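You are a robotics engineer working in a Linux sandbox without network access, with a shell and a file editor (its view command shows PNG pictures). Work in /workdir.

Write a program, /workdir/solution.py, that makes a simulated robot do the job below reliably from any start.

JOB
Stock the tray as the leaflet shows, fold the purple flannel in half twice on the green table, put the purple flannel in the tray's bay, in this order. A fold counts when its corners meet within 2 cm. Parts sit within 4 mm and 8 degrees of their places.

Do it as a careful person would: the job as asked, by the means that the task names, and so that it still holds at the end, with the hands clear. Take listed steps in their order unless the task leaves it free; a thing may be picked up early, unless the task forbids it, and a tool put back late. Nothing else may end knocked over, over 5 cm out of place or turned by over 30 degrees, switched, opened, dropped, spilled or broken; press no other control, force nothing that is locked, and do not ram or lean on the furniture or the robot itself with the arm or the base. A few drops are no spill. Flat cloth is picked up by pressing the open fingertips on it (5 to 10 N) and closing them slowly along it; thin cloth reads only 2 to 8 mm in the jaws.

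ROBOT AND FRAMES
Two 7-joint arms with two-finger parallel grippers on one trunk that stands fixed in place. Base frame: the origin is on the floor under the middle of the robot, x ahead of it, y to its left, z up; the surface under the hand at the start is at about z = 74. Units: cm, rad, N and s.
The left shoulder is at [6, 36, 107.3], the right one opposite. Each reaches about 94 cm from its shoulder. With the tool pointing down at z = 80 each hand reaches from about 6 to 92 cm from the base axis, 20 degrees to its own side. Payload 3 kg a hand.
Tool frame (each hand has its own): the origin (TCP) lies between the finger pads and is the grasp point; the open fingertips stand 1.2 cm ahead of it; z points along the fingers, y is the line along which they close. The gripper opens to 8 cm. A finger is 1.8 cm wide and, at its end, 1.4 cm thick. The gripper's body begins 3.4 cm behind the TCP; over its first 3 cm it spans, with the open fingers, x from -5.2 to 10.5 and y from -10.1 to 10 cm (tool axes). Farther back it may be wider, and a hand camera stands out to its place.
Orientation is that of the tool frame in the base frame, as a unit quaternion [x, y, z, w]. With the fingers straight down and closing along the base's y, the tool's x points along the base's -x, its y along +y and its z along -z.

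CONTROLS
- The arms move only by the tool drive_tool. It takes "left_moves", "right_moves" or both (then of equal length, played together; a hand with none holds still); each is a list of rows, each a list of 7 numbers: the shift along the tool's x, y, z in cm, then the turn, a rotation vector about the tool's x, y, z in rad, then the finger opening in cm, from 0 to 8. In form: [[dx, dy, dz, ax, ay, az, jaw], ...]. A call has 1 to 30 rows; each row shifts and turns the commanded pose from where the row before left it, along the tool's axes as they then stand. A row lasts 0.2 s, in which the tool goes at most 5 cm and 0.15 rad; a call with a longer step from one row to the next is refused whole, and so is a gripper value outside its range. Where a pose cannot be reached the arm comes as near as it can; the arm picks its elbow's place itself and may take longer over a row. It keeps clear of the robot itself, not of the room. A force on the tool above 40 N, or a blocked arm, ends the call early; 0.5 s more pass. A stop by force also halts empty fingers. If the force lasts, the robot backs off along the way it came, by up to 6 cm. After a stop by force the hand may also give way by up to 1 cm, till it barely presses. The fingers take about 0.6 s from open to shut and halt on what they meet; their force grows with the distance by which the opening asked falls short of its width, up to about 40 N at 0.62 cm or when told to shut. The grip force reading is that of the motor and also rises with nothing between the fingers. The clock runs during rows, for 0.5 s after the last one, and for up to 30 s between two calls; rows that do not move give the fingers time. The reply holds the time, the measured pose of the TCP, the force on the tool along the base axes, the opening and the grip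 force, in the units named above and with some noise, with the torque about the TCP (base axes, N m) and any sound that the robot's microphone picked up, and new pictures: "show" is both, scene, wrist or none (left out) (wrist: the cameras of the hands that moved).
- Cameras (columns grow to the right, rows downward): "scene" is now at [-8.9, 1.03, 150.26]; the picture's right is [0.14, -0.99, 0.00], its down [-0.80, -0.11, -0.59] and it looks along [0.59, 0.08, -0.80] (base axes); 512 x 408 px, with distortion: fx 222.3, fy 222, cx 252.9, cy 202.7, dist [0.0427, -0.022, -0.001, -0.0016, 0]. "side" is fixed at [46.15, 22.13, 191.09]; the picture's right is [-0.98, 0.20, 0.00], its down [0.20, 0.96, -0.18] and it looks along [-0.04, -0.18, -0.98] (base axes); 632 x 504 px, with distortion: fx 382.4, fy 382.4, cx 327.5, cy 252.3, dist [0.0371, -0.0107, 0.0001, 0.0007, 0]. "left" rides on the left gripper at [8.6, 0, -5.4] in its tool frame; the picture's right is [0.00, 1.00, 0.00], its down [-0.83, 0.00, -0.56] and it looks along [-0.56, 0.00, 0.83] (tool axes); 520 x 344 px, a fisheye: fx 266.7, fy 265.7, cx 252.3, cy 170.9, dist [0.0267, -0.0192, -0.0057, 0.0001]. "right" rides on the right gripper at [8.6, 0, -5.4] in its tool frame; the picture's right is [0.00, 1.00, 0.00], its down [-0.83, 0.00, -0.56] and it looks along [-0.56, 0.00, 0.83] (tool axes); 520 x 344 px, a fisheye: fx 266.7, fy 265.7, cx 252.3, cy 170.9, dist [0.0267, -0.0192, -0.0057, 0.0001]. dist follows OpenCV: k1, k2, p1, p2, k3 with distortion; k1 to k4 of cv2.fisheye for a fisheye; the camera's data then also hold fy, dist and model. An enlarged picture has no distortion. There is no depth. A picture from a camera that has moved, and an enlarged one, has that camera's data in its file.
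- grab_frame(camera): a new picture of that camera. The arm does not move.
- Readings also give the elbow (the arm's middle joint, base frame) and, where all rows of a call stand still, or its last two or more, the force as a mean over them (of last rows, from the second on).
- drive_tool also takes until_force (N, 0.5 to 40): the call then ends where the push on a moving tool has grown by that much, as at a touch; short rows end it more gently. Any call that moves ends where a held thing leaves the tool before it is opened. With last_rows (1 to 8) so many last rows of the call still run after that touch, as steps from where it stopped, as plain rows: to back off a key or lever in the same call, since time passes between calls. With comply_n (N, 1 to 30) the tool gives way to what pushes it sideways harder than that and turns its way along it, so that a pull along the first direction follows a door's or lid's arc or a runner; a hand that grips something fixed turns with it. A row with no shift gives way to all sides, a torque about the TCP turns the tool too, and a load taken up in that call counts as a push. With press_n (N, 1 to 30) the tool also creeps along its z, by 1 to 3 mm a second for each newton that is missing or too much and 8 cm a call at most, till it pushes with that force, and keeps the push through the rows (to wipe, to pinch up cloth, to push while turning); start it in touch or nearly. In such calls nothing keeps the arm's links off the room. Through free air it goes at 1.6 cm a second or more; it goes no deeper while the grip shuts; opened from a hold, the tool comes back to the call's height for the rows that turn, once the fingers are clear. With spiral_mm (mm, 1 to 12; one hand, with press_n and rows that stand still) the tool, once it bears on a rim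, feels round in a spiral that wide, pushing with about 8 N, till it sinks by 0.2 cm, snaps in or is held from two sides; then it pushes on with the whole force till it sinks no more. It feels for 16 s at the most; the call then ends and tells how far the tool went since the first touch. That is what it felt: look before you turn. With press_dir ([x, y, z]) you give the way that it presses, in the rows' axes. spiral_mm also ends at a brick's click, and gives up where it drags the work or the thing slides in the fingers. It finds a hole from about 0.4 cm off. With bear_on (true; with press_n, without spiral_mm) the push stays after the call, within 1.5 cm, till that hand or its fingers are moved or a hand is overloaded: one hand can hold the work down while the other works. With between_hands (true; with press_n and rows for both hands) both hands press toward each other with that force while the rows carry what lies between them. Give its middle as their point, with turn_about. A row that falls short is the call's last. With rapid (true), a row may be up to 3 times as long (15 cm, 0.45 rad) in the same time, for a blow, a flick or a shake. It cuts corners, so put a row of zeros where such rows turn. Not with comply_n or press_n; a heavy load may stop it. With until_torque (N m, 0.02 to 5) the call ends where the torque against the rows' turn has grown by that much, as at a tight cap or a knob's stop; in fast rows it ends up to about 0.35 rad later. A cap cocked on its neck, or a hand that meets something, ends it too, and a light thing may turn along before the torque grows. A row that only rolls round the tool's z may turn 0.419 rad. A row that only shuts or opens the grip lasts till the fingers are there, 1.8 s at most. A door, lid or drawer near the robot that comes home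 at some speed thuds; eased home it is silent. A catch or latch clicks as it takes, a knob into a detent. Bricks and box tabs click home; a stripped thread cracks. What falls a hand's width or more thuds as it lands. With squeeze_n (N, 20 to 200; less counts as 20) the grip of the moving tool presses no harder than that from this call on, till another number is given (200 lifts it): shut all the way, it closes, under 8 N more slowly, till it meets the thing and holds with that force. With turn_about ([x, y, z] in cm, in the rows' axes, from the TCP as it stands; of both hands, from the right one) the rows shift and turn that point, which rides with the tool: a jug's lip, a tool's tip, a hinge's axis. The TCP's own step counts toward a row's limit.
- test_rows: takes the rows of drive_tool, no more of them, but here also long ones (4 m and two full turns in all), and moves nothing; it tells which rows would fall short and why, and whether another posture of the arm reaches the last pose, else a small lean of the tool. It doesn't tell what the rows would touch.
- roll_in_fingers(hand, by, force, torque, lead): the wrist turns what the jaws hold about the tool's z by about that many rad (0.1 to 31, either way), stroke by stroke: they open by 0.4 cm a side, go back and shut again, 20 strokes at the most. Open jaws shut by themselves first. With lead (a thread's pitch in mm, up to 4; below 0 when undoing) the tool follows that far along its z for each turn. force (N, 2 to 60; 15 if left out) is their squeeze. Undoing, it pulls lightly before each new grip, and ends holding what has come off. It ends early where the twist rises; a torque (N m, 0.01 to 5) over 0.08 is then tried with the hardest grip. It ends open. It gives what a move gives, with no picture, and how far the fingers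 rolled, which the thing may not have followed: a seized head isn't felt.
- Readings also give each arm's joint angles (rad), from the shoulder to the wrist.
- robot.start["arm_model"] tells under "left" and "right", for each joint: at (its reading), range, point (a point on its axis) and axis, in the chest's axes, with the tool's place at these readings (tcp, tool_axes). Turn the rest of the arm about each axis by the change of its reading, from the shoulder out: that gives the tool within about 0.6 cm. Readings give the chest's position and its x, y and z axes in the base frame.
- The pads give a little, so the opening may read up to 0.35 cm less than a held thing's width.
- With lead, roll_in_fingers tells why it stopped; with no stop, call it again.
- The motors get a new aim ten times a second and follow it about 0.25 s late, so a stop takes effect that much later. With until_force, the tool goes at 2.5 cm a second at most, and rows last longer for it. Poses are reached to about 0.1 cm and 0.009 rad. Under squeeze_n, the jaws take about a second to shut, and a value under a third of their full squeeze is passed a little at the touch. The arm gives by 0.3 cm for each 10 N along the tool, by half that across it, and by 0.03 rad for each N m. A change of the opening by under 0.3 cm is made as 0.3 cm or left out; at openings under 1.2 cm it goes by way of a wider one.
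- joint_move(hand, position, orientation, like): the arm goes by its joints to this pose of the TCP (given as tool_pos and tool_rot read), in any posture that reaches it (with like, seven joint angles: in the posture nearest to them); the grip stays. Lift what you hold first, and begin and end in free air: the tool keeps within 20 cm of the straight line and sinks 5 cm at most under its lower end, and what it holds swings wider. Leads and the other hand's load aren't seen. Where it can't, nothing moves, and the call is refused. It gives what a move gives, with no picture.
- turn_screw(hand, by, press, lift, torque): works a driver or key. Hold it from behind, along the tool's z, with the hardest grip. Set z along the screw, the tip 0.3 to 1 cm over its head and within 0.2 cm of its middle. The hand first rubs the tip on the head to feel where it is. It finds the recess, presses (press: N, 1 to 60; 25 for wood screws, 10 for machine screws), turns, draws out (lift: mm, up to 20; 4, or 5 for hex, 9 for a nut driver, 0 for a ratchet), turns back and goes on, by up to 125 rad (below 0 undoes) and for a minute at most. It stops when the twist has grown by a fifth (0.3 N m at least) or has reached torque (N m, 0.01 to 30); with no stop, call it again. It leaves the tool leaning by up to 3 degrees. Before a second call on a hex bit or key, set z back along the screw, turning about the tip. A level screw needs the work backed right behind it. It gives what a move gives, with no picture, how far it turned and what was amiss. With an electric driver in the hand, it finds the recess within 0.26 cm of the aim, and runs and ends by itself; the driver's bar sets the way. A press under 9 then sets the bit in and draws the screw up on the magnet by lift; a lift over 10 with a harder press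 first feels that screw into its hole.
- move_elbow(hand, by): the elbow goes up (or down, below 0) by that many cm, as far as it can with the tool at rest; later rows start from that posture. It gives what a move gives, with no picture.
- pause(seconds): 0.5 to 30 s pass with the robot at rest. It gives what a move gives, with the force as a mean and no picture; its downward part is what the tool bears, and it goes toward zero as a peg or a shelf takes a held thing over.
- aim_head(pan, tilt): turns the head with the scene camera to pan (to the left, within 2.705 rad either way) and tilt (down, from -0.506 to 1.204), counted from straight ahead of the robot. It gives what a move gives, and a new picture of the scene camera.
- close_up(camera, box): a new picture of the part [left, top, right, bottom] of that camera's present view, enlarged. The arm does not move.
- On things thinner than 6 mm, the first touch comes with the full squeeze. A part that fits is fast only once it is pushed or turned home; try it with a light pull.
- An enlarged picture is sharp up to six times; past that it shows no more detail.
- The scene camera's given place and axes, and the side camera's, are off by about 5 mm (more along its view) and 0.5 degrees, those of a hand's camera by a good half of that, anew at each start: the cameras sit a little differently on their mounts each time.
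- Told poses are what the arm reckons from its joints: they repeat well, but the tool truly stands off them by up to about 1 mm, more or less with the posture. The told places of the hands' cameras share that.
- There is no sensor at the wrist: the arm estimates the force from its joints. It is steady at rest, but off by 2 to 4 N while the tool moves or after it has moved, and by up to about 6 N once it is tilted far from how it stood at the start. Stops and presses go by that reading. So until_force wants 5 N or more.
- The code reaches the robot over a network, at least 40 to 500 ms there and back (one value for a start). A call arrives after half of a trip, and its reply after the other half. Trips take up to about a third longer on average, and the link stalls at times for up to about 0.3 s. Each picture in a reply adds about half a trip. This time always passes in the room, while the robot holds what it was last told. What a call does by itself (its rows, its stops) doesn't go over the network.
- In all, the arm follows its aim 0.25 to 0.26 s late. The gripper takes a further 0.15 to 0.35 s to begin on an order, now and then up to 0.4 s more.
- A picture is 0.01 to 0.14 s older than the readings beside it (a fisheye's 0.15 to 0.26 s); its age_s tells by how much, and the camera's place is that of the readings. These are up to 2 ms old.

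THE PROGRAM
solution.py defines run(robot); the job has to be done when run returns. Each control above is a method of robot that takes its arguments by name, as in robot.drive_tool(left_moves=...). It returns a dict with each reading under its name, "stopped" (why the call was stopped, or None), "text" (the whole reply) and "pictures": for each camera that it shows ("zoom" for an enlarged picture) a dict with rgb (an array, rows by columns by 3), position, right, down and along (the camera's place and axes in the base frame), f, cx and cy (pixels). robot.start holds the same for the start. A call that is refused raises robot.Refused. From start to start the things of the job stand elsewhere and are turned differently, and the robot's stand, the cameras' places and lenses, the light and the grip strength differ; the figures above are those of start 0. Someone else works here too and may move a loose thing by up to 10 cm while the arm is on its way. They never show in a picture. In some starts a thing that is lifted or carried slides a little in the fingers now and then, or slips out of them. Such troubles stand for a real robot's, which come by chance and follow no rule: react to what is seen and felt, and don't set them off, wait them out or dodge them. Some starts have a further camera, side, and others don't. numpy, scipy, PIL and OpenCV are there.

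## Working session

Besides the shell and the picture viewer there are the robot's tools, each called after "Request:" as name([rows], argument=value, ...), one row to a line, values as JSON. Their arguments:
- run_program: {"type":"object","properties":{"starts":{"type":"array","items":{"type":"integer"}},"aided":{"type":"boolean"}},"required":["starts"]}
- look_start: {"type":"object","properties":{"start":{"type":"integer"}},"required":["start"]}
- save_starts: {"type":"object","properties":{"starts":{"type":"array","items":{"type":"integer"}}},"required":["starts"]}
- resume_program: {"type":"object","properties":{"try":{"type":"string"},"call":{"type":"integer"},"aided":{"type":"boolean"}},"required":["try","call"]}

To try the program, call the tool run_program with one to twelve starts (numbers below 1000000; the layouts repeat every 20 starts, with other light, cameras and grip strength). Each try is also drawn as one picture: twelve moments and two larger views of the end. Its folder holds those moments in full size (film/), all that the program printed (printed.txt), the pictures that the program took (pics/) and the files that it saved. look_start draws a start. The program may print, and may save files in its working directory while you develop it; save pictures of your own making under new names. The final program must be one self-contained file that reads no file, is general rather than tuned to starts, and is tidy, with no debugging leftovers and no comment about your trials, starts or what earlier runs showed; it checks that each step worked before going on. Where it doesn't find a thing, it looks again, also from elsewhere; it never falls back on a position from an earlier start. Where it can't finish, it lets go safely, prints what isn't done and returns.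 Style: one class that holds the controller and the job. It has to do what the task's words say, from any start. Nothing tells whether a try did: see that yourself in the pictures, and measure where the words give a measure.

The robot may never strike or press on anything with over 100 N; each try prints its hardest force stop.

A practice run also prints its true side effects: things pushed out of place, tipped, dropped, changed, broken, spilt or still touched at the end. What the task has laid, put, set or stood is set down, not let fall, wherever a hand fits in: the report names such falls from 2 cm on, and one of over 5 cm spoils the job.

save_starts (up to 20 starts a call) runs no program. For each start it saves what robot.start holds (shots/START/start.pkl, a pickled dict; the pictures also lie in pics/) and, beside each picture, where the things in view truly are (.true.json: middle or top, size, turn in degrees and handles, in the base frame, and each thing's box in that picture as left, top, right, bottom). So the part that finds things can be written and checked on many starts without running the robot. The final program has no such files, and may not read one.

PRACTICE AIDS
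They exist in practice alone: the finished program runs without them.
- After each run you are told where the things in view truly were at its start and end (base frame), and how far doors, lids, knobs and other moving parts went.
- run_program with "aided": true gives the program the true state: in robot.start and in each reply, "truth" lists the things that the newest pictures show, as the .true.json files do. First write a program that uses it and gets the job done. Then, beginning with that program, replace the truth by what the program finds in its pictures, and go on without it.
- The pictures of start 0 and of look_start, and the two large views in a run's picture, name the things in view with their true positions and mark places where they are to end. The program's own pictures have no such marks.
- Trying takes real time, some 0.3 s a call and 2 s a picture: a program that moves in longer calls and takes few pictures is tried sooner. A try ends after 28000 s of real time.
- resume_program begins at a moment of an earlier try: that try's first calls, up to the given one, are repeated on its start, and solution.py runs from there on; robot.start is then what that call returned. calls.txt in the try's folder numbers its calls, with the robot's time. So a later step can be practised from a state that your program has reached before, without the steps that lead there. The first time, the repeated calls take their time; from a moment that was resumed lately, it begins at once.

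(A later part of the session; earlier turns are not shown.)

```bash
cd /workdir; cat src/b_plan.py; cat src/a2_cloth.py; cat m_var.py; sed -n 232,240p src/d_cloth.py
```

```text
# ---------------------------------------------------------------- the robot's reach and grasps

SHOULDERS = {'left': np.array([6, 36, 107.3]), 'right': np.array([6, -36, 107.3])}
MID_ROLL = {'left': -45, 'right': 45}
PARKED = {'left': hand_pose((35, 65, 112), 0), 'right': hand_pose((35, -65, 112), 0)}
WAITING = hand_pose((61, 50, 96), -30)
OVER_PARTS = TABLE + 10
UPRIGHT = 8
TRIES = 9
ROUNDS = 100
ROUNDS = 22  #DBG
SOAP_LEAN = 9.5
HOVER = pose((0, 0, -7.5))
EYE = np.array([8.6, 0, -5.4])
NUDGES = ((0, 0), (-0.13, 0), (0.13, 0), (0, 0), (0, 0.13), (0, -0.13), (-0.26, 0), (0.26, 0), (0, 0),
          (-0.15, 0.2), (-0.15, -0.2), (0.15, 0.2), (0.15, -0.2))


def wrist_roll(hand, X):
    """The hand's yaw, counted from the direction of the arm, within the last joint's range."""
    return wrap(yaw_and_lean(X)[0] - heading(X[:3, 3] - SHOULDERS[hand]), MID_ROLL[hand])


def reach_margin(hand, X):
    """How far the pose, and the way up from it, lie within the arm's reach; below zero if they don't."""
    arm = X[:3, 3] - 20.7 * X[:3, 2] - SHOULDERS[hand]
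    wrist = arm - 8.8 * unit(np.cross(X[:3, 2], np.cross(UP, arm)))
    return min(norm((*wrist[:2], max(wrist[2], 0))) - 22, 70.3 - norm(wrist),
               (150 - abs(wrist_roll(hand, X) - MID_ROLL[hand])) / 5)


def corners_of(boxes):
    return np.vstack([apply(X, list(itertools.product(*zip(low, high)))) for X, low, high in boxes])


def route(hand, start, end, height):
    """Poses from start to end: up to the height, round the shoulder with the wrist in its range, and down."""
    shoulder = SHOULDERS[hand][:2]
    ends = [np.array([norm(X[:2, 3] - shoulder), heading(X[:2, 3] - shoulder), max(X[2, 3], height),
                      wrist_roll(hand, X), *yaw_and_lean(X)[1]]) for X in (start, end)]
    count = int(max(apart(start, end)[0] / 4.2, abs(ends[1][1] + ends[1][3] - ends[0][1] - ends[0][3]) / 8)) + 2
    return [hand_pose(at(shoulder + radius * bearing(azimuth), z), azimuth + roll, lean)
            for radius, azimuth, z, roll, *lean in np.linspace(*ends, count)] + [end]


def grasp_family(point, yaws, width, opening, pitches, final=None):
    """Grasps as poses of the tool in the part's frame. Only those with the final pitch take the part to its place."""
    return [SimpleNamespace(width=width, opening=opening, pitch=pitch, final=pitch == final,
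                            pose=hand_pose(point, yaw, pitch * bearing(yaw)) @ pose((0, 0, -0.4 * (abs(pitch) > 60))))
            for yaw in yaws for pitch in pitches]


def hand_at(X, grasp):
    """The hand's pose for a grasp of the part at X. The jaws stay level and right a leaning part as they shut."""
    Y = X @ grasp.pose
    return Y @ pose(turn=(-np.degrees(np.arctan(Y[2, 1] / (Y[2, 2] - 1e-9))), 0, 0))


PITCHES = (0, -22, 22, 35, -68, -78, -90, 90)
GRASPS = {
    **dict.fromkeys(BOTTLES, grasp_family((0, 0, 5.3), range(0, 360, 10), 2.62, 4.2, PITCHES, 0)
                    + [grasp for z in (1.3, 3.3, 5.3)
                       for grasp in grasp_family((0, 0, z), range(0, 360, 10), 2.62, 3.2, (-68, -90, 90, 115, -115, 65))]),
    'tumbler': grasp_family((0, 0, 6.5), range(0, 360, 15), 5.2, 7.0, PITCHES, 0),
    'dish': ([grasp for x in (-3.57, 3.57) for z, pitch, final in ((2.15, 0, 0), (2.42, -24, -24), (2.3, 22, None))
              for grasp in grasp_family((x, 0, z), (90, -90), 0.25, 2.2, (pitch,), final)]
             + grasp_family((0, 0, 1.8), (0, 180), 4.95, 6.6, PITCHES[:4])),
    'soap': (grasp_family((0, 0, 2.9), (0, 180), 3.52, 5.2, (0,), 0)
             + grasp_family((0, 0, 1.8), (0, 180), 3.52, 5.2, PITCHES[:4])
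             + grasp_family((0, 0, 1.8), (90, -90), 5.52, 7.2, PITCHES[:4])
             + grasp_family((0, 0, 1.2), (90, -90), 5.52, 7.2, (-68, -78, 55))),
}

# By the number of layers: how far in from the rim the inner finger lands, the opening, the roll and the TCP's height.
PINCHES = {1: (4.0, 4.5, 0, TABLE + 1.35), 2: (4.0, 4.7, 7, TABLE + 1.55), 4: (5.5, 6.3, 12, TABLE + 2.02)}
SPAN = 25.0
LANE = 83.0


def pinch_pose(tip, inward, yaw, layers):
    """The pose in which the open fingers straddle the flannel's rim; they close along inward, looking about yaw."""
    bite, opening, roll, z = PINCHES[layers]
    return hand_pose(at(tip + (bite - opening / 2) * inward, z), wrap(heading(inward) + 90, yaw, 180), roll * inward)


def within_reach(hand, place, yaw, lean=(0, 0)):
    """The hand's pose there, leaning from or toward the shoulder as far as its reach needs."""
    outward = unit(np.array(place[:2]) - SHOULDERS[hand][:2])
    poses = [hand_pose(place, yaw, lean + extra * outward) for extra in sorted(range(-24, 29, 4), key=abs)]
    return max(poses, key=lambda X: min(reach_margin(hand, X), 1.5))


def side_by_side(poses):
    """Whether both arms get to their poses with ease, without one passing over the other hand or the chest."""
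    ways = {hand: X[:2, 3] - SHOULDERS[hand][:2] for hand, X in poses.items()}
    between = poses['left'][:2, 3] - poses['right'][:2, 3]
    return heading(ways['left']) > -61 and all(
        reach_margin(hand, poses[hand]) > 1.8 and (between @ bearing(heading(way) + 90) > 18 or side * between @ way < 0)
        for (hand, way), side in zip(sorted(ways.items()), (1, -1)))


def find_table(view):
    """The x of the table's front edge, and the y as far to the right as its top, green or in glare, goes on."""
    points = at(grid(np.arange(10, 90, 0.5), np.arange(-120, 0, 0.5)), TABLE)
    top = share(view, 'table', points) + share(view, 'flannel', points) > 0.08
    rows = top[:, 140:].mean(1)
    front = max(range(12, 100), key=lambda row: rows[row:row + 12].sum() - rows[row - 12:row].sum())
    top |= sample(view.colour[..., 2], project(view, points)) > 0.1
    gaps = np.flatnonzero(gaussian_filter1d(top[front + 8:front + 40].mean(0), 2) < 0.25)
    return points[front, max(gaps, default=0), :2]


def flannel_outline(view, z=TABLE + 0.3):
    """The flannel's silhouette on the level z, as points OUTLINE_STEP apart and whether each is a true edge."""
    def largest_patch(xs, ys):
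        points = at(grid(xs, ys), z)
        pixels = project(view, points)
        purple = np.uint8(sample(view.colours['flannel'], pixels) * in_picture(view, pixels) > 0.5)
        purple = cv2.morphologyEx(purple, cv2.MORPH_CLOSE, np.ones((3, 3), np.uint8))
        contours = cv2.findContours(purple, cv2.RETR_EXTERNAL, cv2.CHAIN_APPROX_NONE)[0]
        contour = max(contours, key=cv2.contourArea, default=np.zeros((0, 1, 2), int))[:, 0]
        return points[contour[:, 1], contour[:, 0], :2]

    rough = largest_patch(np.arange(10, 110, 0.5), np.arange(-110, 70, 0.5))
    if len(rough) < 30:
        return None
    edge = largest_patch(*[np.arange(low - 1.5, high + 1.5, 0.08) for low, high in zip(rough.min(0), rough.max(0))])
    edge = gaussian_filter1d(edge, 2, axis=0, mode='wrap')
    area = cv2.contourArea(np.float32(edge), oriented=True)
    edge = edge[::1 if area > 0 else -1]
    points, tangents = trace(edge, int(cv2.arcLength(np.float32(edge), True) / OUTLINE_STEP))
    beside = at(points + 0.4 * tangents[:, ::-1] * (1, -1), z)
    return SimpleNamespace(points=points, tangents=tangents, seen=in_sight(view, beside), area=abs(area),
                           middle=(points.min(0) + points.max(0)) / 2)


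def line_through(points):
    """A point of the line that fits the points, its direction along them, and their largest distance from it."""
    middle = points.mean(0)
    way, across = np.linalg.svd(points - middle, full_matrices=False)[2]
    return middle, way * np.sign(way @ (points[-1] - points[0])), abs((points - middle) @ across).max()


def outline_corners(outline):
    """The outline's corners in its order. A corner of flat, single cloth has a flaw of about 1 or less."""
    points, count = outline.points, len(outline.points)
    before, after = (unit(np.roll(points, way * round(2 / OUTLINE_STEP), axis=0) - points) for way in (1, -1))
    bend = ((before * after).sum(1) + 1) * (after[:, 0] * before[:, 1] > after[:, 1] * before[:, 0])
    corners = []
    for i in np.flatnonzero((bend > 0.35) & (bend == maximum_filter1d(bend, round(4 / OUTLINE_STEP), mode='wrap'))):
        sides = [(i + way * np.arange(round(0.7 / OUTLINE_STEP), round(5 / OUTLINE_STEP))) % count for way in (-1, 1)]
        sides = [side[np.logical_and.accumulate(outline.seen[side])] for side in sides]
        if min(map(len, sides)) * OUTLINE_STEP < 1.2:
            continue
        (a, u, wave_a), (b, v, wave_b) = (line_through(points[side]) for side in sides)
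        angle = np.degrees(np.arccos(np.clip(u @ v, -1, 1)))
        if 35 < angle < 140:
            tip = a + u * np.linalg.solve(np.stack([u, -v], 1), b - a)[0]
            blunt = norm(points - tip, axis=1).min()
            corners.append(SimpleNamespace(
                index=i, tip=tip if blunt < 0.8 else points[i], inward=unit(u + v),
                flaw=abs(angle - 90) / 15 + blunt / 0.5 + (wave_a + wave_b) / 0.5))
    return corners


def outline_flanks(outline):
    """The rim's farthest points in eight directions, which serve as corners where no real one will do."""
    ways = bearing(np.arange(0, 360, 45)).T
    return [SimpleNamespace(tip=outline.points[i], inward=-way, flaw=4.0)
            for way, i in zip(ways, (outline.points @ ways.T).argmax(0)) if outline.seen[i]]


def flannel_edges(outline, corners):
    """Pairs of corners, best first, that a whole and fairly straight edge of the flannel joins."""
    pairs = []
    for a, b in itertools.permutations(corners, 2):
        length, chord = (b.index - a.index) % len(outline.points) * OUTLINE_STEP, norm(a.tip - b.tip)
        if abs(length - SIDE) < 2.5 and chord > 0.85 * SIDE and max(a.flaw, b.flaw) < 3.5:
            pairs.append((a.flaw + b.flaw + abs(length - SIDE) + (length - chord) / 2, a, b))
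    return [pair[1:] for pair in sorted(pairs, key=lambda pair: pair[0])]


def side_offset(outline, start, along, inward, length, reach):
    """How far inward of its expected line a side of the flannel runs; None if it doesn't show within reach."""
    far, off = (outline.points - start) @ along, (outline.points - start) @ inward
    side = outline.seen & (far > 0.6) & (far < length) & (abs(off) < reach)
    side &= (outline.tangents[:, ::-1] * (-1, 1)) @ inward > 0.9
    return np.median(off[side]) if side.sum() * OUTLINE_STEP >= 1.2 else None


def fit_corner(outline, tip, sides, lengths=(9, 9)):
    """Fits a square corner that is expected at tip, its sides along the given directions; None if they don't show."""
    for reach in (2.2, 0.9):
        offsets = [outline and side_offset(outline, tip, along, inward, length, reach)
                   for along, inward, length in zip(sides, sides[::-1], lengths)]
        if None in offsets:
            return None
        tip = tip + offsets[0] * sides[1] + offsets[1] * sides[0]
    return tip


def flannel_box(outline, yaw):
    """The rectangle round the outline whose depth runs nearest to yaw, and how well the outline fills it."""
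    along = bearing(wrap(cv2.minAreaRect(np.float32(outline.points))[2], yaw, 90))
    axes = np.array([along, along[::-1] * (-1, 1)])
    low, high = np.percentile(outline.points @ axes.T, (3, 97), axis=0)
    return SimpleNamespace(middle=(low + high) / 2 @ axes, axes=axes, size=high - low,
                           fill=outline.area / np.prod(high - low))


def flannel_moved(before, after, near):
    """Whether two views disagree on where the flannel lies about that place."""
    points = at(grid(span(8, 0.4), span(8, 0.4)) + near, TABLE + 0.4)
    seen = in_sight(before, points) & in_sight(after, points)
    changed = (share(before, 'flannel', points) > 0.5) != (share(after, 'flannel', points) > 0.5)
    log('    changed %.2f' % ((changed & seen).sum() / seen.sum()))  #DBG
    return (changed & seen).sum() > 0.13 * seen.sum()

    def layers(self, tag, view=None, frame=None):
        view = view or self.look('left')
        C = np.array(TRUTH['purple flannel']['own_corners'])
        if self.o is None:
            k = C[:, 2].argmin(); w = 1 if C[(k + 1) % 4, 2] < C[k - 1, 2] else -1
            self.o = (k + w * np.arange(4)) % 4
        C = C[self.o]; G = norm(C[:, None, :2] - C[None, :, :2], axis=-1).max()
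        D = (C[1:] - C[0]) @ pose(turn=(0, 0, self.fold_yaw))[:3, :3]
        log('  @%-6s G%.2f' % (tag, G), (C[0] - (0, 0, TABLE)).round(1).tolist(), D.round(1).tolist(), 'gap', self.gap('left'), 'z%.2f' % (self.tool('left')[2, 3] - TABLE), self.reading['left_ft_force'][2])
        if tag in ('close', 'shut', 'down'): dump(self, view, 'cloth', None, tag=tag, order=self.o)
        return G, C

    def by_tip(self, q, inward, yaw, roll, gap):
        X = hand_pose((0, 0, 0), yaw, roll * inward)
        y = X[:3, 1] * np.sign(X[:2, 1] @ inward)
        return pose(q - gap / 2 * y - 1.25 * X[:3, 2]) @ X

    def trial(self, box):
        r = self.rng; P, A, R, D = r.choice((0, 1)), r.choice((3.5, 7.5)), r.choice((0, 1, 3), p=(0.12, 0.44, 0.44)), r.choice((0, 1.5))
        along, across = box.axes; yaw = heading(along) - 180
        corner = box.middle - box.size[0] / 2 * along + box.size[1] / 2 * across
        floor = TABLE + FLOOR * self.over_tray(box.middle)
        view, outline = self.hover_over('left', corner + A * along, -across, yaw, 4)
        corner = outline and fit_corner(outline, corner, (along, -across), (12, 12))
        if corner is None:
            log('  no corner'); self.fails += 1; return
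        if floor > TABLE and apply(inv(self.tray), at(corner + A * along, 0))[0] < -7.3:
            log('  near wall'); self.stroke(box, -1.2 * across, 1.0, 7.5); self.fails += 0.5; return
        log('TRIAL P%d A%.1f R%d D%.1f bay%d' % (P, A, R, D, floor > TABLE)); self.layers('before', view)
        q, inward = corner + A * along - 5.75 * across, -across
        gaps = np.linspace(6.3, 1.4, 8)
        if P == 0:
            shape = [(12, 1.45 - (6.3 - g) / 2 * 0.208, g) for g in gaps]
        else:
            shape = [(min(np.degrees(np.arcsin(1.25 / (g + 1.4))), 21), 1.1, g) for g in gaps]
        poses = [self.by_tip(at(q, floor + h), inward, yaw, roll, g) for roll, h, g in shape]
        if not self.move('left', [raised(poses[0], 2)], 6.3, step=3, rest=1): self.fails += 1; return
        self.move('left', poses[:1], step=0.7); log('    press', self.reading['left_ft_force'])
        self.drive({'left': [(X, g) for X, g in zip(poses[1:], gaps[1:])] + [(poses[-1], 0)] * 2}, rest=3)
        self.layers('shut')
        start, packet = self.tool('left'), standing(corner, heading(along), floor)
        bay = self.tray @ standing(np.add(BAY, (-6.5, -8.0)), 90, FLOOR); out = bay[:2, 1]; byaw = heading(bay[:, 0]) - 180
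        held = apply(inv(packet), start[:3, 3])[:2]; far, k = ((13, -15.5), 12.3) if A < 5 else ((7.5, -15.5), 9.5)
        roll = shape[-1][0]

        def over(frame, part, z, lean, back=0.0):
            return within_reach('left', apply(frame, at(held + part * (far - held) - (0, back), z)), heading(frame[:, 0]) - 180, -lean * frame[:2, 1])

        lifting = [raised(start, 2), over(packet, 0.35, 3.5 + 0.35 * k, 0), over(packet, 0.8, 6.9 + k, 0), over(bay, 0.8, 6.9 + k, 0)]
        ok = self.move('left', lifting, step=2, rest=4)
        laying = [over(bay, part, 3.2 + k * part, lean, D) for part, lean in ((0.8, 0), (0.6, 0), (0.25, 0.6 * roll))]
        laying[0] = over(bay, 0.8, 3.2 + k * 0.9, 0, D * 0.3)
        laying += [over(bay, 0, 3.2, 8 if R == 0 else roll, back) for back in (D, 0)]
        self.move('left', laying, step=1.5, rest=2 if R == 0 else 0)
        self.fold_yaw, self.flannel = heading(bay[:, 0]), apply(self.tray, at(BAY, 0))[:2]
        if R == 0:
            self.layers('down')
            self.release({'left': -out}, 6.5, still=0.7, rise=1.8)
        else:
            q = apply(bay, (A, -5.75, 0))
            h = shape[-1][1]
            self.move('left', [self.by_tip(q + h * UP, -out, byaw, roll, 1.4)], step=0.5, rest=2); self.layers('down')
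            if R == 1:
                steps = [(self.by_tip(q + hh * UP, -out, byaw, ro, g), g) for ro, hh, g in shape[::-1][1:]]
            else:
                steps = [(self.by_tip(q + (h + 0.25 * t) * UP, -out, byaw, roll + (-10 - roll) * t, 1.4 + 5.4 * t), 1.4 + 5.4 * t) for t in np.linspace(0, 1, 9)[1:]]
            self.drive({'left': [(self.tool('left'), 2.2)] * 2 + steps[1:] + steps[-1:] * 2 + [(raised(steps[-1][0], 2), steps[-1][1])]}, step=0.7, rest=0)
            self.move('left', [raised(self.tool('left'), 7)])
        self.close_look()

    def close_look(self):
        self.travel('left', self.viewpoint(apply(self.tray, at(np.add(BAY, (-4, -5)), 1.5)), self.rng.choice((20, 45)), 22, self.rng.choice((-15, 0))), 8)
        return self.layers('close')

    def stroke(self, box, v, h, inset):
        along, across = box.axes
        place = box.middle + (inset - box.size[0] / 2) * along + (box.size[1] / 2 - inset) * across - v / 2
        X = hand_pose(at(place, TABLE + FLOOR + h + 1.25), -45)
        log('STROKE h%.1f inset%.1f' % (h, inset), (box.axes @ v).round(1).tolist())
        self.travel('left', raised(X, 4), 0); self.layers('before')
        self.move('left', [X], step=1, rest=2); log('    press', self.reading['left_ft_force'])
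        self.move('left', [pose(at(v, 0)) @ X], step=0.5, rest=2); self.move('left', [raised(self.tool('left'), 6)], step=2)
        self.close_look()

    def fold_and_store(self):
        self.survey()
        self.front, self.right = np.maximum(find_table(self.scene), (0, self.tray_side() - LANE))
        self.rng = np.random.default_rng(int(self.scene.rgb.sum())); self.o = None; self.fails = 0; strokes = 0
        self.calibrate_hand('right', (-3, -9, DECK), ((55, 22, 0), (20, 24, 0), (90, 32, 0), (60, 36, -12)))
        while self.reading['t'] < 830:
            hand = 'left' if self.folds == 2 and apart(self.tool('right'), PARKED['right'])[0] < 2 else 'right'
            if hand == 'right':
                self.stand_by()
            outline = self.see_flannel(hand)
            box, beyond = flannel_box(outline, self.fold_yaw), self.beyond_bay(outline)
            log('state', self.folds, 't', self.reading['t'], 'area %.0f' % outline.area, box.size, 'fill %.2f' % box.fill, 'beyond %.1f' % beyond, apply(inv(self.tray), at(box.middle, 0))[:2], '%.0f' % heading(box.axes[0]))
            slack = 1.5 if self.over_tray(box.middle) else 1
            C = np.array(TRUTH['purple flannel']['own_corners']); G = norm(C[:, None, :2] - C[None, :, :2], axis=-1).max()
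            if self.folds and (abs(box.size - (SIDE / 2 + 0.7, SIDE / self.folds + 0.7)).max() > 2 * slack or 1 - box.fill > 0.12 * slack) or self.folds == 2 and (G > 4.5 or self.fails > 2):
                self.folds, self.idle, self.carries, self.o, self.fails = 0, 1, 0, None, 0
                if self.reading['t'] > 720: break
            if self.folds == 0:
                self.spread_step(outline)
            elif self.folds == 1:
                self.second_fold(box)
            elif not self.over_tray(box.middle):
                place = standing((max(self.front + 14, 47), self.tray_side() - 14), 90)
                far, angle = apart(standing(box.middle, heading(box.axes[0])), place)
                if far < 4 and angle < 15:
                    self.park('right'); self.sight_tray(self.look_down('left', self.tray[:3, 3], 32)); self.trial(box)
                else:
                    self.wipe_to(box, place)
            else:
                v = (C[self.o[0]] - C[self.o[2:]].mean(0) / 2 - C[self.o[3]] / 2)[:2]
                if G > 2.2 and norm(v) > 1 and strokes < 2:
                    strokes += 1; self.stroke(box, v * min(1, 2.5 / norm(v)), self.rng.choice((1.3, 1.7, 2.1)), 4.5)
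                else:
                    strokes = 0; self.trial(box)

    def do(self):
        self.set_up()
        stock_part = self.stock_part
        def limited(*a):
            if self.reading['t'] > 600: raise LookupError('late')
            return stock_part(*a)
        self.stock_part = limited
        self.stock_tray(); self.check_tray(); self.stock_tray()
        self.park(); self.look('scene'); final(self)
        self.fold_and_store()
        log('END', len(self.stocked), 't', self.reading['t'])


def run(robot):
    WelcomeTrayJob(robot).do()
        rising = [(middle + 6 * UP, yaw, width, turn)]
        rising += [(middle + 6 * UP + (top - middle - 6 * UP) * t, yaw * (1 - t / 2), SPAN, turn * (1 - t))
                   for t in (0.25, 0.5, 0.75, 1)]
        rising += [(top + (hang - top) * t, yaw * (1 - t) / 2, SPAN, 0) for t in (0.5, 1)]
        obstacles = self.obstacles()
        laying = [(np.array([near + x, y, TABLE + z]), 0, SPAN, 0)
                  for x, z in ((-6.5, 29.7), (-0.5, 27), (3.5, 24.5), (13.5, 15),
                               (19, 10), (22, 7.3), (24.5, 5), (27.5, 3.5))
                  if x < 15 or self.strain('left', within_reach('left', (near + x, y + SPAN / 2, TABLE + z), -90),
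```

```bash
cd /workdir; for s in 138 139; do echo == $s; grep -n -A14 "state 1 " runs/041_start$s/log.txt | cut -c1-260 | grep -v joints | head -40; done
```

```text
== 138
199:state 1 t 503.5 area 404 [13.75 30.76] fill 0.95 beyond 34.3 [-10.86 -35.93] 1
200-  hover open 0.46 own [[38.4, 5.8, 74.3], [38.5, -23.7, 74.3], [41.2, -24.1, 74.8], [42.8, 4.6, 74.8]]
202-    changed 0.04
203-    press 2.9 z1.66
204-    pinch 2 1.19 4.7 z1.67
205-    servo [ 0.63 -0.62]
206-  servo2 open 0.23 own [[38.2, 5.5, 74.3], [39.4, -0.3, 81.5], [39.3, 1.3, 81.5], [42.7, 4.5, 74.9]]
207-    end [45.5   2.33 77.83] first [ 38.51 -24.11] last [38.01  5.78]
208-  see open 0.23 own [[38.2, 5.5, 74.3], [38.2, 4.4, 79.1], [39.6, 5.5, 78.3], [42.7, 4.5, 74.8]] GAP 4.61
209-state 2 t 528.7 area 206 [13.74 15.6 ] fill 0.96 beyond 18.8 [-10.86 -28.45] 1
210-  bring merit 0.0
211-  hover open 0.23 own [[38.2, 5.5, 74.3], [38.2, 4.4, 79.1], [39.6, 5.5, 78.3], [42.7, 4.5, 74.8]]
213-    changed 0.04
== 139
188:state 1 t 470.9 area 423 [13.8  31.64] fill 0.97 beyond 36.1 [-12.4  -37.51] 0
189-  hover open 0.45 own [[45.4, -0.9, 74.3], [45.7, -30.3, 74.3], [42.3, -29.5, 76.3], [42.8, -0.7, 75.3]]
191-    changed 0.03
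192-    press 3.2 z1.70
193-    pinch 2 1.03 5.8 z1.72
194-    servo [ 0.58 -0.74]
195-  servo2 open 0.23 own [[45.4, -1.5, 74.3], [50.9, -6.5, 77.1], [41.5, -1.8, 79.4], [42.9, -1.2, 75.3]]
196-    end [49.19 -4.01 77.7 ] first [ 41.87 -30.59] last [41.83 -0.48]
197-  see open 0.24 own [[45.8, -1.6, 74.3], [51.8, -6.9, 76.7], [42.2, -0.4, 75.6], [43.1, -1.2, 75.1]] GAP 11.59
198-state 2 t 495.1 area 224 [14.14 17.11] fill 0.93 beyond 21.6 [-12.16 -30.09] 1
199-  bring merit 0.0
200-  hover open 0.24 own [[45.8, -1.6, 74.3], [51.8, -6.9, 76.7], [42.2, -0.4, 75.6], [43.1, -1.2, 75.1]]
202-    changed 0.05
```

```bash
cd /workdir; cat ga.py; cat ge2.py; cat dv.py; cat cv.py; cat gi.py; ls runs | tail -40 | tr '\n' ' '
```

```text
# per-stage corner offsets: python3 ga.py runs...
import sys,re,numpy as np
np.set_printoptions(precision=1,suppress=True,linewidth=200)
for run in sys.argv[1:]:
    L=open(run+'/log.txt').read().splitlines();idx=None
    print('==',run[-11:])
    for i,l in enumerate(L):
        m=re.match(r'  see open \S+ own (\[\[.*\]\]) GAP (\S+)',l)
        if not m: continue
        C=np.array(eval(m[1]));st=[x for x in L[i+1:i+4] if x.startswith('state')];st=st[0][6] if st else '?'
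        if st=='1':
            o=np.argsort(C[:,1]);R=sorted(o[:2],key=lambda k:C[k,2]);Lf=sorted(o[2:],key=lambda k:C[k,2]);idx=[Lf[0],Lf[1],R[1],R[0]]
            D=C[idx];print(' f1 gap',m[2],'L top-bot',D[1]-D[0],'R top-bot',D[2]-D[3],'z',D[:,2]-74,'len %.1f'%np.linalg.norm(D[0]-D[3]))
        elif idx:
            D=C[idx];print(' f2 gap',m[2],'at',D[0],'rel',*(D[1:]-D[0]))
import sys,re
# compact cloth history
for r in sys.argv[1:]:
    out=[]
    for l in open(r+'/log.txt'):
        s=l.strip()
        if s.startswith('state'): m=s.split();out.append('| s%s a%s'%(m[1],m[5]))
        elif s.startswith('drag'): out.append('d'+'L'*('LIFT' in s)+'S'*('SKIM' in s))
        elif s.startswith('bring') and not s.endswith(' 0.0'): out.append('b')
        elif s.startswith('LAY FLAT'): out.append('LAY'+s[9])
        elif s.startswith('SPOIL'): out.append('SPOIL')
        elif s.startswith('ABANDON'): out.append('ABANDON')
        elif s.startswith('end ['): out.append('FOLD')
        elif s.startswith('STOP'): out.append('STOP')
        elif s.startswith('slide') and out: out.append('slide')
        elif s.startswith('pinch'):
            m=s.split();n=2 if len(m)>6 else 1
            out.append('p%s(%s)'%(m[1],','.join(m[2:2+n])))
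        elif s.startswith('changed') and float(s.split()[1])>.13: out.append('CHG')
        elif s.startswith('see') and 'GAP' in s: out.append('G'+s.split('GAP ')[1])
        elif s.startswith('END'): out.append(s)
    i=next((i for i,o in enumerate(out) if o.startswith('|')),0)
    print(r[5:],' '.join(out[i:]))
# view dumps: python3 dv.py run_dir 'regex' [max] -> v/a.png ; draws model lines
import sys,pickle,glob,re,cv2,numpy as np
src=open('src/a_vision.py').read()+(open('src/a2_cloth.py').read() if glob.glob('src/a2_cloth.py') else '')+open('src/b_plan.py').read();exec(src)
def load(f):
    d=pickle.load(open(f,'rb'));p=dict(d['picture']);p['rgb']=cv2.imdecode(p['rgb'],1);d['view']=make_view(p,d['mount'],d['boxes']);return d
def draw(d,z=1.5):
    v=d['view'];im=cv2.resize(v.rgb,None,fx=z,fy=z,interpolation=cv2.INTER_CUBIC)
    if d['X'] is not None and (d['name'] in SHAPES or d['name']=='tray'):
        L=tray_lines if d['name']=='tray' else part_lines(SHAPES[d['name']])
        P=apply(d['X'],L(v,d['X'])[0]);s=in_sight(v,P)
        for q,ok in zip(project(v,P),s): cv2.circle(im,tuple(int(t) for t in (q+.5)*z),1,(255,0,0) if ok else (0,0,255),-1)
    return im
if __name__=='__main__':
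    run=sys.argv[1];L=open(run+'/log.txt','rb').read();out=[]
    for f in sorted(glob.glob(run+'/d*.pkl')):
        n=pickle.load(open(f,'rb'))['line'];line=L[:n].decode().splitlines()[-1]
        if re.search(sys.argv[2],line+' '+f[-8:]):
            print(f[-8:],line[:100]);im=draw(load(f),1.2);cv2.putText(im,f[-8:-4],(5,20),0,.6,(255,255,0),2);out.append(im)
            if len(out)>=(int(sys.argv[3]) if len(sys.argv)>3 else 4): break
    while len(out)%2: out.append(out[0]*0)
    cv2.imwrite('v/a.png',np.vstack([np.hstack(out[i:i+2]) for i in range(0,len(out),2)])[...,::-1])
from dv import *
def show_cloth(v,C=None,size=50,px=9,centre=None,marks=()):
    o=flannel_outline(v)
    c=centre if centre is not None else o.middle if o is not None else v.eye[:2]
    xs=c[0]-span(size/2,1/px);ys=c[1]-span(size/2,1/px);P=project(v,at(grid(xs,ys),74.3));im=(sample(v.rgb,P)*in_picture(v,P)[...,None]).astype(np.uint8)
    im=np.uint8(255*(im/255.)**.7)
    q=lambda p:(int((ys[0]-p[1])*px),int((xs[0]-p[0])*px))
    if o is not None:
        for p,s in zip(o.points[::2],o.seen[::2]): im[np.clip(q(p)[1],0,len(im)-1),np.clip(q(p)[0],0,len(im)-1)]=(255,255,0) if s else (0,0,255)
        K=outline_corners(o)
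        for k in K: cv2.line(im,q(k.tip),q(k.tip+3*k.inward),(255,0,0),1);cv2.putText(im,'%.1f'%k.flaw,q(k.tip-2.5*k.inward+(0,1.5)),0,.45,(200,0,0),1)
        for a,b in flannel_edges(o,K): cv2.line(im,q(a.tip),q(b.tip),(0,255,255),1)
    if C is not None:
        for i,p in enumerate(C): cv2.circle(im,q(p),3,(0,255,0),1);cv2.putText(im,str(i),q(np.array(p[:2])+(-.3,-.6)),0,.4,(0,255,0),1)
    for p in marks: cv2.drawMarker(im,q(p),(255,128,0),0,8)
    return im
def mont(out,cols,f='v/a.png'):
    while len(out)%cols: out.append(out[0]*0)
    cv2.imwrite(f,np.vstack([np.hstack(out[i:i+cols]) for i in range(0,len(out),cols)])[...,::-1])
if __name__=='__main__':
    # python3 cv.py regex cols size run...
    out=[];size=int(sys.argv[3]);cols=int(sys.argv[2])
    for run in sys.argv[4:]:
        L=open(run+'/log.txt','rb').read()
        for f in sorted(glob.glob(run+'/d*.pkl')):
            d=pickle.load(open(f,'rb'));line=L[:d['line']].decode().splitlines()[-1]
            if d['name']=='cloth' and re.search(sys.argv[1],line+' '+f[-8:]) and len(out)<24:
                d=load(f);t=d['truth'].get('purple flannel');im=show_cloth(d['view'],t and t['own_corners'],size,1500//cols/size,d.get('centre'),d.get('marks',()))
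                cv2.putText(im,run.split('start')[-1]+' '+f[-7:-4]+line[:22],(3,14),0,.45,(0,0,0),1);out.append(im)
    mont(out,cols)
# crops round the packet in the dumps that match: python3 gi.py regex cols last runs...
from dv import *
from cv import mont
out=[];cols=int(sys.argv[2]);last=int(sys.argv[3]);S=1500//cols
for run in sys.argv[4:]:
    L=open(run+'/log.txt','rb').read();F=[]
    for f in sorted(glob.glob(run+'/d*.pkl')):
        d=pickle.load(open(f,'rb'));line=L[:d['line']].decode().splitlines()[-1]
        if re.search(sys.argv[1],line): F.append((f,line))
    for f,line in F[-last:]:
        d=load(f);v=d['view'];t=d['truth']['purple flannel'];C=np.array(t['own_corners'])
        P=project(v,np.array(t['centre'])+grid((-9,9),(-9,9),(0,)).reshape(-1,3));c=(P.min(0)+P.max(0))/2;h=np.ptp(P,axis=0).max()/2
        M=np.array([[S/2/h,0,S/2-c[0]*S/2/h],[0,S/2/h,S/2-c[1]*S/2/h]]);im=cv2.warpAffine(v.rgb,M,(S,S),flags=cv2.INTER_CUBIC)
        im=np.uint8(255*np.clip(im/np.percentile(im,90),0,1)**.8)
        for p in project(v,C)@M[:,:2].T+M[:,2]: cv2.circle(im,tuple(int(x) for x in p),3,(0,255,0),1)
        cv2.putText(im,run.split('start')[-1]+' '+f[-7:-4]+line[:8],(3,14),0,.45,(255,255,0),1);out.append(im)
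mont(out,cols)
035_start120 035_start86 035_start87 035_start88 035_start89 035_start90 035_start91 035_start92 035_start93 035_start94 035_start95 035_start96 036_start77 037_start77 038_start77 039_start77 040_start121 040_start122 040_start123 040_start124 040_start126 040_start128 040_start131 040_start134 040_start135 040_start97 040_start98 040_start99 041_start125 041_start127 041_start129 041_start130 041_start132 041_start133 041_start136 041_start137 041_start138 041_start139 041_start140 041_start141 
```

```bash
cd /workdir; for s in 138 139; do echo == $s; n=$(grep -n "state 1 " runs/041_start$s/log.txt | head -1 | cut -d: -f1); sed -n "$((n-26)),$((n))p" runs/041_start$s/log.txt | cut -c1-200 | grep -v joints ; done; python3 ge2.py runs/040_start* runs/041_start* | cut -c1-420
```

```text
== 138
    changed 0.02
    changed 0.02
    press 5.9 5.0 z1.52 z1.63
    pinch 1 0.59 0.86 11.8 8.8 z1.52 z1.61
  LAY FLAT False
  see open 0.89 own [[68.3, 5.9, 74.8], [68.1, -23.3, 74.5], [43.7, -24.1, 74.3], [45.3, 5.6, 74.3]]
  elbow right [1.848, 0.389, -1.555, 1.658, 0.288, 1.855, -0.274] [10.6, -22.08, 136.51] [1.754, 0.176, -1.325, 1.667, 0.126, 1.817, -0.117] [12.5, -27.21, 138.11]
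  untangle right [1.754, 0.176, -1.325, 1.667, 0.126, 1.817, -0.117] [0.53 0.3  0.   2.   0.   1.2  0.01]
state 0 t 451.9 area 787 [26.75 30.19] fill 0.97 beyond 34.3 [ -0.73 -36.36] -0
  hover open 0.89 own [[68.3, 5.9, 74.8], [68.1, -23.3, 74.5], [43.7, -24.1, 74.3], [45.3, 5.6, 74.3]]
  hover open 0.89 own [[68.3, 5.9, 74.8], [68.1, -23.3, 74.5], [43.7, -24.1, 74.3], [45.3, 5.6, 74.3]]
    changed 0.02
    changed 0.00
    press 10.1 10.3 z1.71 z1.77
    pinch 1 0.66 0.63 22.2 18.5 z1.67 z1.73
  lying open 0.52 own [[39.5, 5.2, 74.3], [38.6, -24.6, 74.3], [48.5, -25.4, 78.7], [47.4, 2.9, 77.4]]
  lying open 0.52 own [[39.5, 5.2, 74.3], [38.6, -24.6, 74.3], [48.5, -25.4, 78.7], [47.4, 2.9, 77.4]]
    servo left [-0.49  0.37]
  servo open 0.47 own [[38.8, 5.5, 74.3], [38.7, -24.3, 74.3], [43.7, -24.1, 76.6], [43.9, 4.7, 75.4]]
    servo right [-0.01  0.34]
  servo open 0.47 own [[38.8, 5.5, 74.3], [38.7, -24.3, 74.3], [43.7, -24.1, 76.6], [43.9, 4.7, 75.5]]
    end [40.65 -8.81 76.8 ] {'left': array([38.75,  5.39]), 'right': array([ 38.12, -24.01])}
  see open 0.46 own [[38.4, 5.8, 74.3], [38.5, -23.7, 74.3], [41.2, -24.1, 74.8], [42.8, 4.6, 74.8]] GAP 4.56
state 1 t 503.5 area 404 [13.75 30.76] fill 0.95 beyond 34.3 [-10.86 -35.93] 1
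== 139
    changed 0.04
    changed 0.01
    press 5.1 10.2 z1.57 z1.88
    pinch 1 0.48 0.42 12.4 17.4 z1.54 z1.83
  LAY FLAT False
  see open 0.89 own [[62.8, -3.5, 75.5], [71.8, -30.1, 74.3], [42.4, -25.9, 74.7], [48.1, 3.2, 74.5]]
  elbow right [1.307, 0.077, -0.93, 1.674, 0.047, 1.808, -0.051] [14.31, -30.6, 138.41] [1.307, 0.077, -0.93, 1.674, 0.047, 1.808, -0.052] [14.31, -30.6, 138.41]
  untangle right [1.307, 0.077, -0.93, 1.674, 0.047, 1.808, -0.052] [ 0.41  0.3   0.    2.    0.    1.2  -0.01]
state 0 t 419.7 area 822 [30.31 30.65] fill 0.89 beyond 35.4 [ -1.66 -35.85] -9
  hover open 0.89 own [[62.8, -3.5, 75.5], [71.8, -30.1, 74.3], [42.4, -25.9, 74.7], [48.1, 3.2, 74.5]]
  hover open 0.89 own [[62.8, -3.5, 75.5], [71.8, -30.1, 74.3], [42.4, -25.9, 74.7], [48.1, 3.2, 74.5]]
    changed 0.03
    changed 0.01
    press 6.3 5.8 z1.58 z1.59
    pinch 1 0.38 0.53 9.1 10.5 z1.56 z1.56
  lying open 0.5 own [[46.0, -1.1, 74.3], [45.9, -30.5, 74.3], [49.6, -28.7, 81.2], [49.3, -3.2, 80.0]]
  lying open 0.5 own [[46.0, -1.1, 74.3], [45.9, -30.5, 74.3], [49.6, -28.7, 81.2], [49.3, -3.2, 80.0]]
    servo left [-0.04  0.02]
  servo open 0.47 own [[46.0, -1.1, 74.3], [45.9, -30.5, 74.3], [46.2, -28.3, 79.2], [46.7, -2.3, 78.0]]
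    servo right [0.07 0.17]
  servo open 0.47 own [[46.0, -1.0, 74.3], [45.9, -30.5, 74.3], [46.2, -28.3, 79.2], [46.7, -2.3, 78.0]]
    end [ 44.44 -15.15  76.8 ] {'left': array([42.63, -0.93]), 'right': array([ 41.83, -30.34])}
  see open 0.45 own [[45.4, -0.9, 74.3], [45.7, -30.3, 74.3], [42.3, -29.5, 76.3], [42.8, -0.7, 75.3]] GAP 3.49
state 1 t 470.9 area 423 [13.8  31.64] fill 0.97 beyond 36.1 [-12.4  -37.51] 0
040_start121 | s0 a332 p1(0.38) d | s0 a697 p1(0.76) d | s0 a706 p1(0.78,0.74) LAYF | s0 a674 p1(0.55,0.27) FOLD G0.58 | s1 a453 p2(0.91) FOLD G1.40 | s2 a238 G1.55 | s2 a245 p4(1.29) G2.42 | s2 a258 END True 7 t 563.5
040_start122 | s0 a346 p1(0.41) d | s0 a485 b p1(0.68) d | s0 a506 p1(0.43) d | s0 a649 b p1(0.81) d | s0 a740 p1(0.45,0.74) LAYF | s0 a893 p1(0.5,0.45) FOLD G0.71 | s1 a464 p2(0.72) FOLD G1.04 | s2 a242 G1.02 | s2 a245 p4(1.28) G2.52 | s2 a234 END True 6 t 1030.2
040_start123 | s0 a298 p1(0.73) d | s0 a612 p1(0.63) d | s0 a814 b p1(0.66) d | s0 a815 p1(0.56,0.63) LAYF | s0 a888 p1(0.42,0.66) FOLD G1.03 | s1 a460 p2(1.01) FOLD G1.78 | s2 a237 G1.78 | s2 a239 p4(1.26) G4.44 | s2 a240 END True 7 t 945.1
040_start124 | s0 a330 p1(0.58) d | s0 a503 b p1(0.68) d | s0 a567 p1(0.44,0.61) LAYF | s0 a886 p1(0.27,0.48) FOLD G0.89 | s1 a453 p2(0.85) FOLD G1.58 | s2 a239 G1.36 | s2 a242 p4(1.36) G1.70 | s2 a250 END True 7 t 524.5
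040_start126 | s0 a332 p1(0.48) d | s0 a642 p1(0.45) d | s0 a695 p1(0.38) d | s0 a724 p1(0.51) d | s0 a651 p1(0.51,0.64) LAYF | s0 a794 p1(0.58,0.38) FOLD G1.58 | s1 a450 p2(0.93) FOLD G1.70 | s2 a239 G1.60 | s2 a244 p4(1.34) G3.31 | s2 a262 END True 6 t 686.4
040_start128 | s0 a330 p1(0.62) d | s0 a487 b p1(0.62) d | s0 a484 p1(0.0,0.53) | s0 a484 p1(0.0,0.62) | s0 a484 p1(0.2) dLS STOP | s0 a305 STOP STOP p1(3.62) d | s0 a351 p1(0.78) d | s0 a592 p1(0.6,0.97) LAYF | s0 a763 p1(0.53,0.93) LAYF | s0 a790 p1(0.55,1.0) LAYF | s0 a798 p1(0.6,1.0) LAYF | s0 a798 p1(0.55) d | s0 a902 b p1(0.6) d | s0 a904 p1(0.57,0.45) FOLD G1.49 | s1 a468 p2(0.8) FOLD G1.53 | s2 a243 G1.79 | s
040_start131 | s0 a338 p1(0.61) d | s0 a491 b p1(0.79) d | s0 a509 p1(0.68,0.79) LAYF | s0 a737 p1(0.36) d | s0 a792 p1(0.61) d | s0 a808 p1(0.65) d | s0 a802 b p1(0.65) d | s0 a806 p1(0.58) d | s0 a804 b p1(0.61) d | s0 a816 p1(0.29) d | s0 a825 b p1(0.65) d | s0 a906 p1(0.54) d | s0 a896 b p1(0.43) d | s0 a904 p1(0.47,0.43) FOLD G1.14 | s1 a467 p2(0.79) FOLD G0.91 | s2 a241 G1.00 | s2 a242 p4(1.26) G1.61 | s2 a235 
040_start134 | s0 a324 p1(0.56) d | s0 a513 b p1(0.87) d | s0 a560 p1(0.67,0.87) LAYF | s0 a891 p1(0.57,0.62) FOLD G0.82 | s1 a458 p2(1.13) FOLD G0.98 | s2 a240 G1.30 | s2 a244 p4(1.29) G1.61 | s2 a244 END True 7 t 592.0
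040_start135 | s0 a342 p1(0.44) d | s0 a543 b p1(0.65) d | s0 a561 p1(0.48,0.61) LAYF | s0 a902 p1(0.54,0.54) FOLD G1.12 | s1 a474 p2(0.82) FOLD G1.90 | s2 a247 G1.70 | s2 a250 p4(1.46) G3.41 | s2 a266 END True 7 t 505.4
040_start97 | s0 a319 p1(0.49) d | s0 a396 p1(0.68) d | s0 a712 p1(0.55,0.7) LAYF | s0 a699 p1(0.44,0.44) FOLD G0.86 | s1 a437 p2(1.04) FOLD G1.34 | s2 a231 G1.39 | s2 a234 p4(1.4) G2.06 | s2 a248 END True 7 t 602.3
040_start98 | s0 a333 p1(0.44) d | s0 a543 b p1(0.65) d | s0 a576 p1(0.65,0.7) LAYF END False 7 t 510.8
040_start99 | s0 a335 p1(0.43) d | s0 a508 p1(0.41) d | s0 a805 p1(0.49,0.43) LAYF | s0 a905 p1(0.43,0.38) FOLD G1.00 | s1 a468 p2(0.97) FOLD G1.91 | s2 a246 G2.12 | s2 a246 p4(1.32) G3.71 | s2 a257 END True 7 t 531.7
041_start125 STOP
041_start127 | s0 a323 p1(0.65) d | s0 a484 b p1(0.67) d | s0 a493 p1(0.46,0.89) LAYF | s0 a728 p1(0.26) d | s0 a766 b p1(0.62) d | s0 a806 p1(0.29,0.6) LAYF | s0 a885 p1(0.5,0.55) FOLD G0.92 | s1 a450 p2(1.06) FOLD G1.32 | s2 a236 G1.39 | s2 a232 G1.92 | s2 a241 END 7 t 870.2
041_start129 | s0 a326 p1(0.61) d | s0 a693 p1(0.52) d | s0 a833 b p1(0.41) d | s0 a826 p1(0.61) d | s0 a865 b p1(0.58) d | s0 a867 p1(0.34,0.58) FOLD G1.79 | s1 a454 p2(0.83) FOLD G1.14 | s2 a235 G1.08 | s2 a230 G3.52 | s2 a235 G2.61 | s2 a239 G1.43 | s2 a237 G2.31 | s2 a237 G2.33 | s2 a235 G2.16 | s2 a237 STOP G2.26 | s2 a235 G2.24 | s2 a236 G1.94 | s2 a236 G1.94 | s2 a235 G2.55 | s2 a225 G1.82 | s2 a234 G3.06 | s2
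041_start130 | s0 a344 p1(0.41) d | s0 a700 p1(0.48) d | s0 a634 p1(0.41,0.48) LAYF | s0 a910 p1(0.44,0.41) FOLD G0.82 | s1 a465 p2(0.93) FOLD G1.20 | s2 a240 G1.36 | s2 a237 G1.65 | s2 a235 G2.06 | s2 a234 G2.57 | s2 a232 STOP G2.09 | s2 a233 G2.01 | s2 a233 G1.97 | s2 a230 STOP STOP G2.69 | s2 a227 G2.92 | s2 a233 G2.79 | s2 a231 END 7 t 866.3
041_start132 | s0 a322 p1(0.74) d | s0 a540 b p1(0.74) d | s0 a579 p1(0.65,0.78) LAYF | s0 a884 p1(0.68,0.59) FOLD G0.67 | s1 a456 p2(1.02) FOLD G1.12 | s2 a235 G1.12 | s2 a234 G2.42 | s2 a224 G2.24 | s2 a228 G1.88 | s2 a229 G2.52 | s2 a231 G2.42 | s2 a230 G2.53 | s2 a233 G3.94 | s2 a236 G2.62 | s2 a234 G2.04 | s2 a232 G2.32 | s2 a234 G2.10 | s2 a234 G2.60 | s2 a235 END 7 t 849.0
041_start133 STOP slide STOP STOP
041_start136 | s0 a321 p1(0.47) d | s0 a566 b STOP p1(0.42) d | s0 a571 p1(0.53,0.78) LAYF | s0 a879 p1(0.5,0.5) LAYF | s0 a900 p1(0.47,0.55) FOLD G0.51 | s1 a460 p2(0.9) FOLD G1.12 | s2 a235 G1.30 | s2 a236 G10.98 | s2 a241 p1(0.12) | s0 a250 p1(0.17) dLS | s0 a414 p1(0.55) d | s0 a426 p1(0.45) d | s0 a437 p1(0.45) dLS STOP END 7 t 837.7
041_start137 | s0 a327 p1(0.51) d | s0 a442 p1(0.7) d | s0 a718 p1(0.74,0.67) LAYF | s0 a696 p1(0.67,0.38) FOLD G1.30 | s1 a451 p2(0.96) FOLD G1.36 | s2 a239 G1.35 | s2 a237 G1.61 | s2 a241 G2.01 | s2 a246 G1.90 | s2 a239 G2.48 | s2 a237 G2.11 | s2 a239 G2.20 | s2 a240 G2.55 | s2 a242 G2.62 | s2 a239 G3.20 | s2 a230 END 7 t 841.1
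041_start138 | s0 a330 p1(0.3) d | s0 a574 b p1(0.49) d | s0 a594 p1(0.59,0.86) LAYF | s0 a787 p1(0.66,0.63) FOLD G4.56 | s1 a404 p2(1.19) FOLD G4.61 | s2 a206 p1(0.63) dLS | s0 a421 b p1(0.59) d | s0 a426 p1(0.46,0.0) | s0 a427 p1(0.43,0.43) LAYF | s0 a470 p1(0.46) dLS | s0 a372 p1(0.36) d | s0 a479 p1(0.82,0.69) LAYF | s0 a460 p1(0.46,0.66) LAYF | s0 a889 p1(0.49) d END 7 t 846.2
041_start139 | s0 a340 p1(0.46) d | s0 a506 b p1(0.53) d | s0 a550 p1(0.48,0.42) LAYF | s0 a822 p1(0.38,0.53) FOLD G3.49 | s1 a423 p2(1.03) FOLD G11.59 | s2 a224 p1(0.84) dLS | s0 a242 p1(0.0) | s0 a243 p1(0.8) d | s0 a237 p1(0.71) d | s0 a241 p1(0.0) | s0 a241 p1(0.0) | s0 a243 p1(1.05) d | s0 a249 p1(0.0) | s0 a250 p1(0.19) dLS | s0 a380 p1(0.23) d | s0 a379 p1(0.63) d | s0 a459 b p1(0.34) d | s0 a459 p1(0.61) d | 
041_start140 | s0 a340 p1(0.53) d | s0 a712 b p1(0.48) d | s0 a846 p1(0.43,0.55) LAYF | s0 a888 p1(0.43,0.5) LAYF | s0 a896 p1(0.5,0.58) FOLD G1.42 | s1 a461 p2(0.77) FOLD G1.53 | s2 a239 G1.48 | s2 a233 G1.90 | s2 a236 G2.01 | s2 a236 END 7 t 839.1
041_start141 | s0 a338 p1(0.41) d | s0 a714 p1(0.35) d | s0 a835 p1(0.55,0.61) LAYF | s0 a844 p1(0.61) d | s0 a847 b p1(0.55) d | s0 a837 p1(0.75,0.55) LAYF | s0 a763 p1(0.52,0.61) FOLD G1.58 | s1 a473 p2(0.78) FOLD G1.61 | s2 a241 G1.41 | s2 a235 G1.90 | s2 a239 G1.75 | s2 a237 G3.44 | s2 a232 G1.92 | s2 a238 G1.42 | s2 a244 G2.43 | s2 a241 G3.00 | s2 a247 G2.40 | s2 a241 G2.80 | s2 a245 END 7 t 853.2
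```

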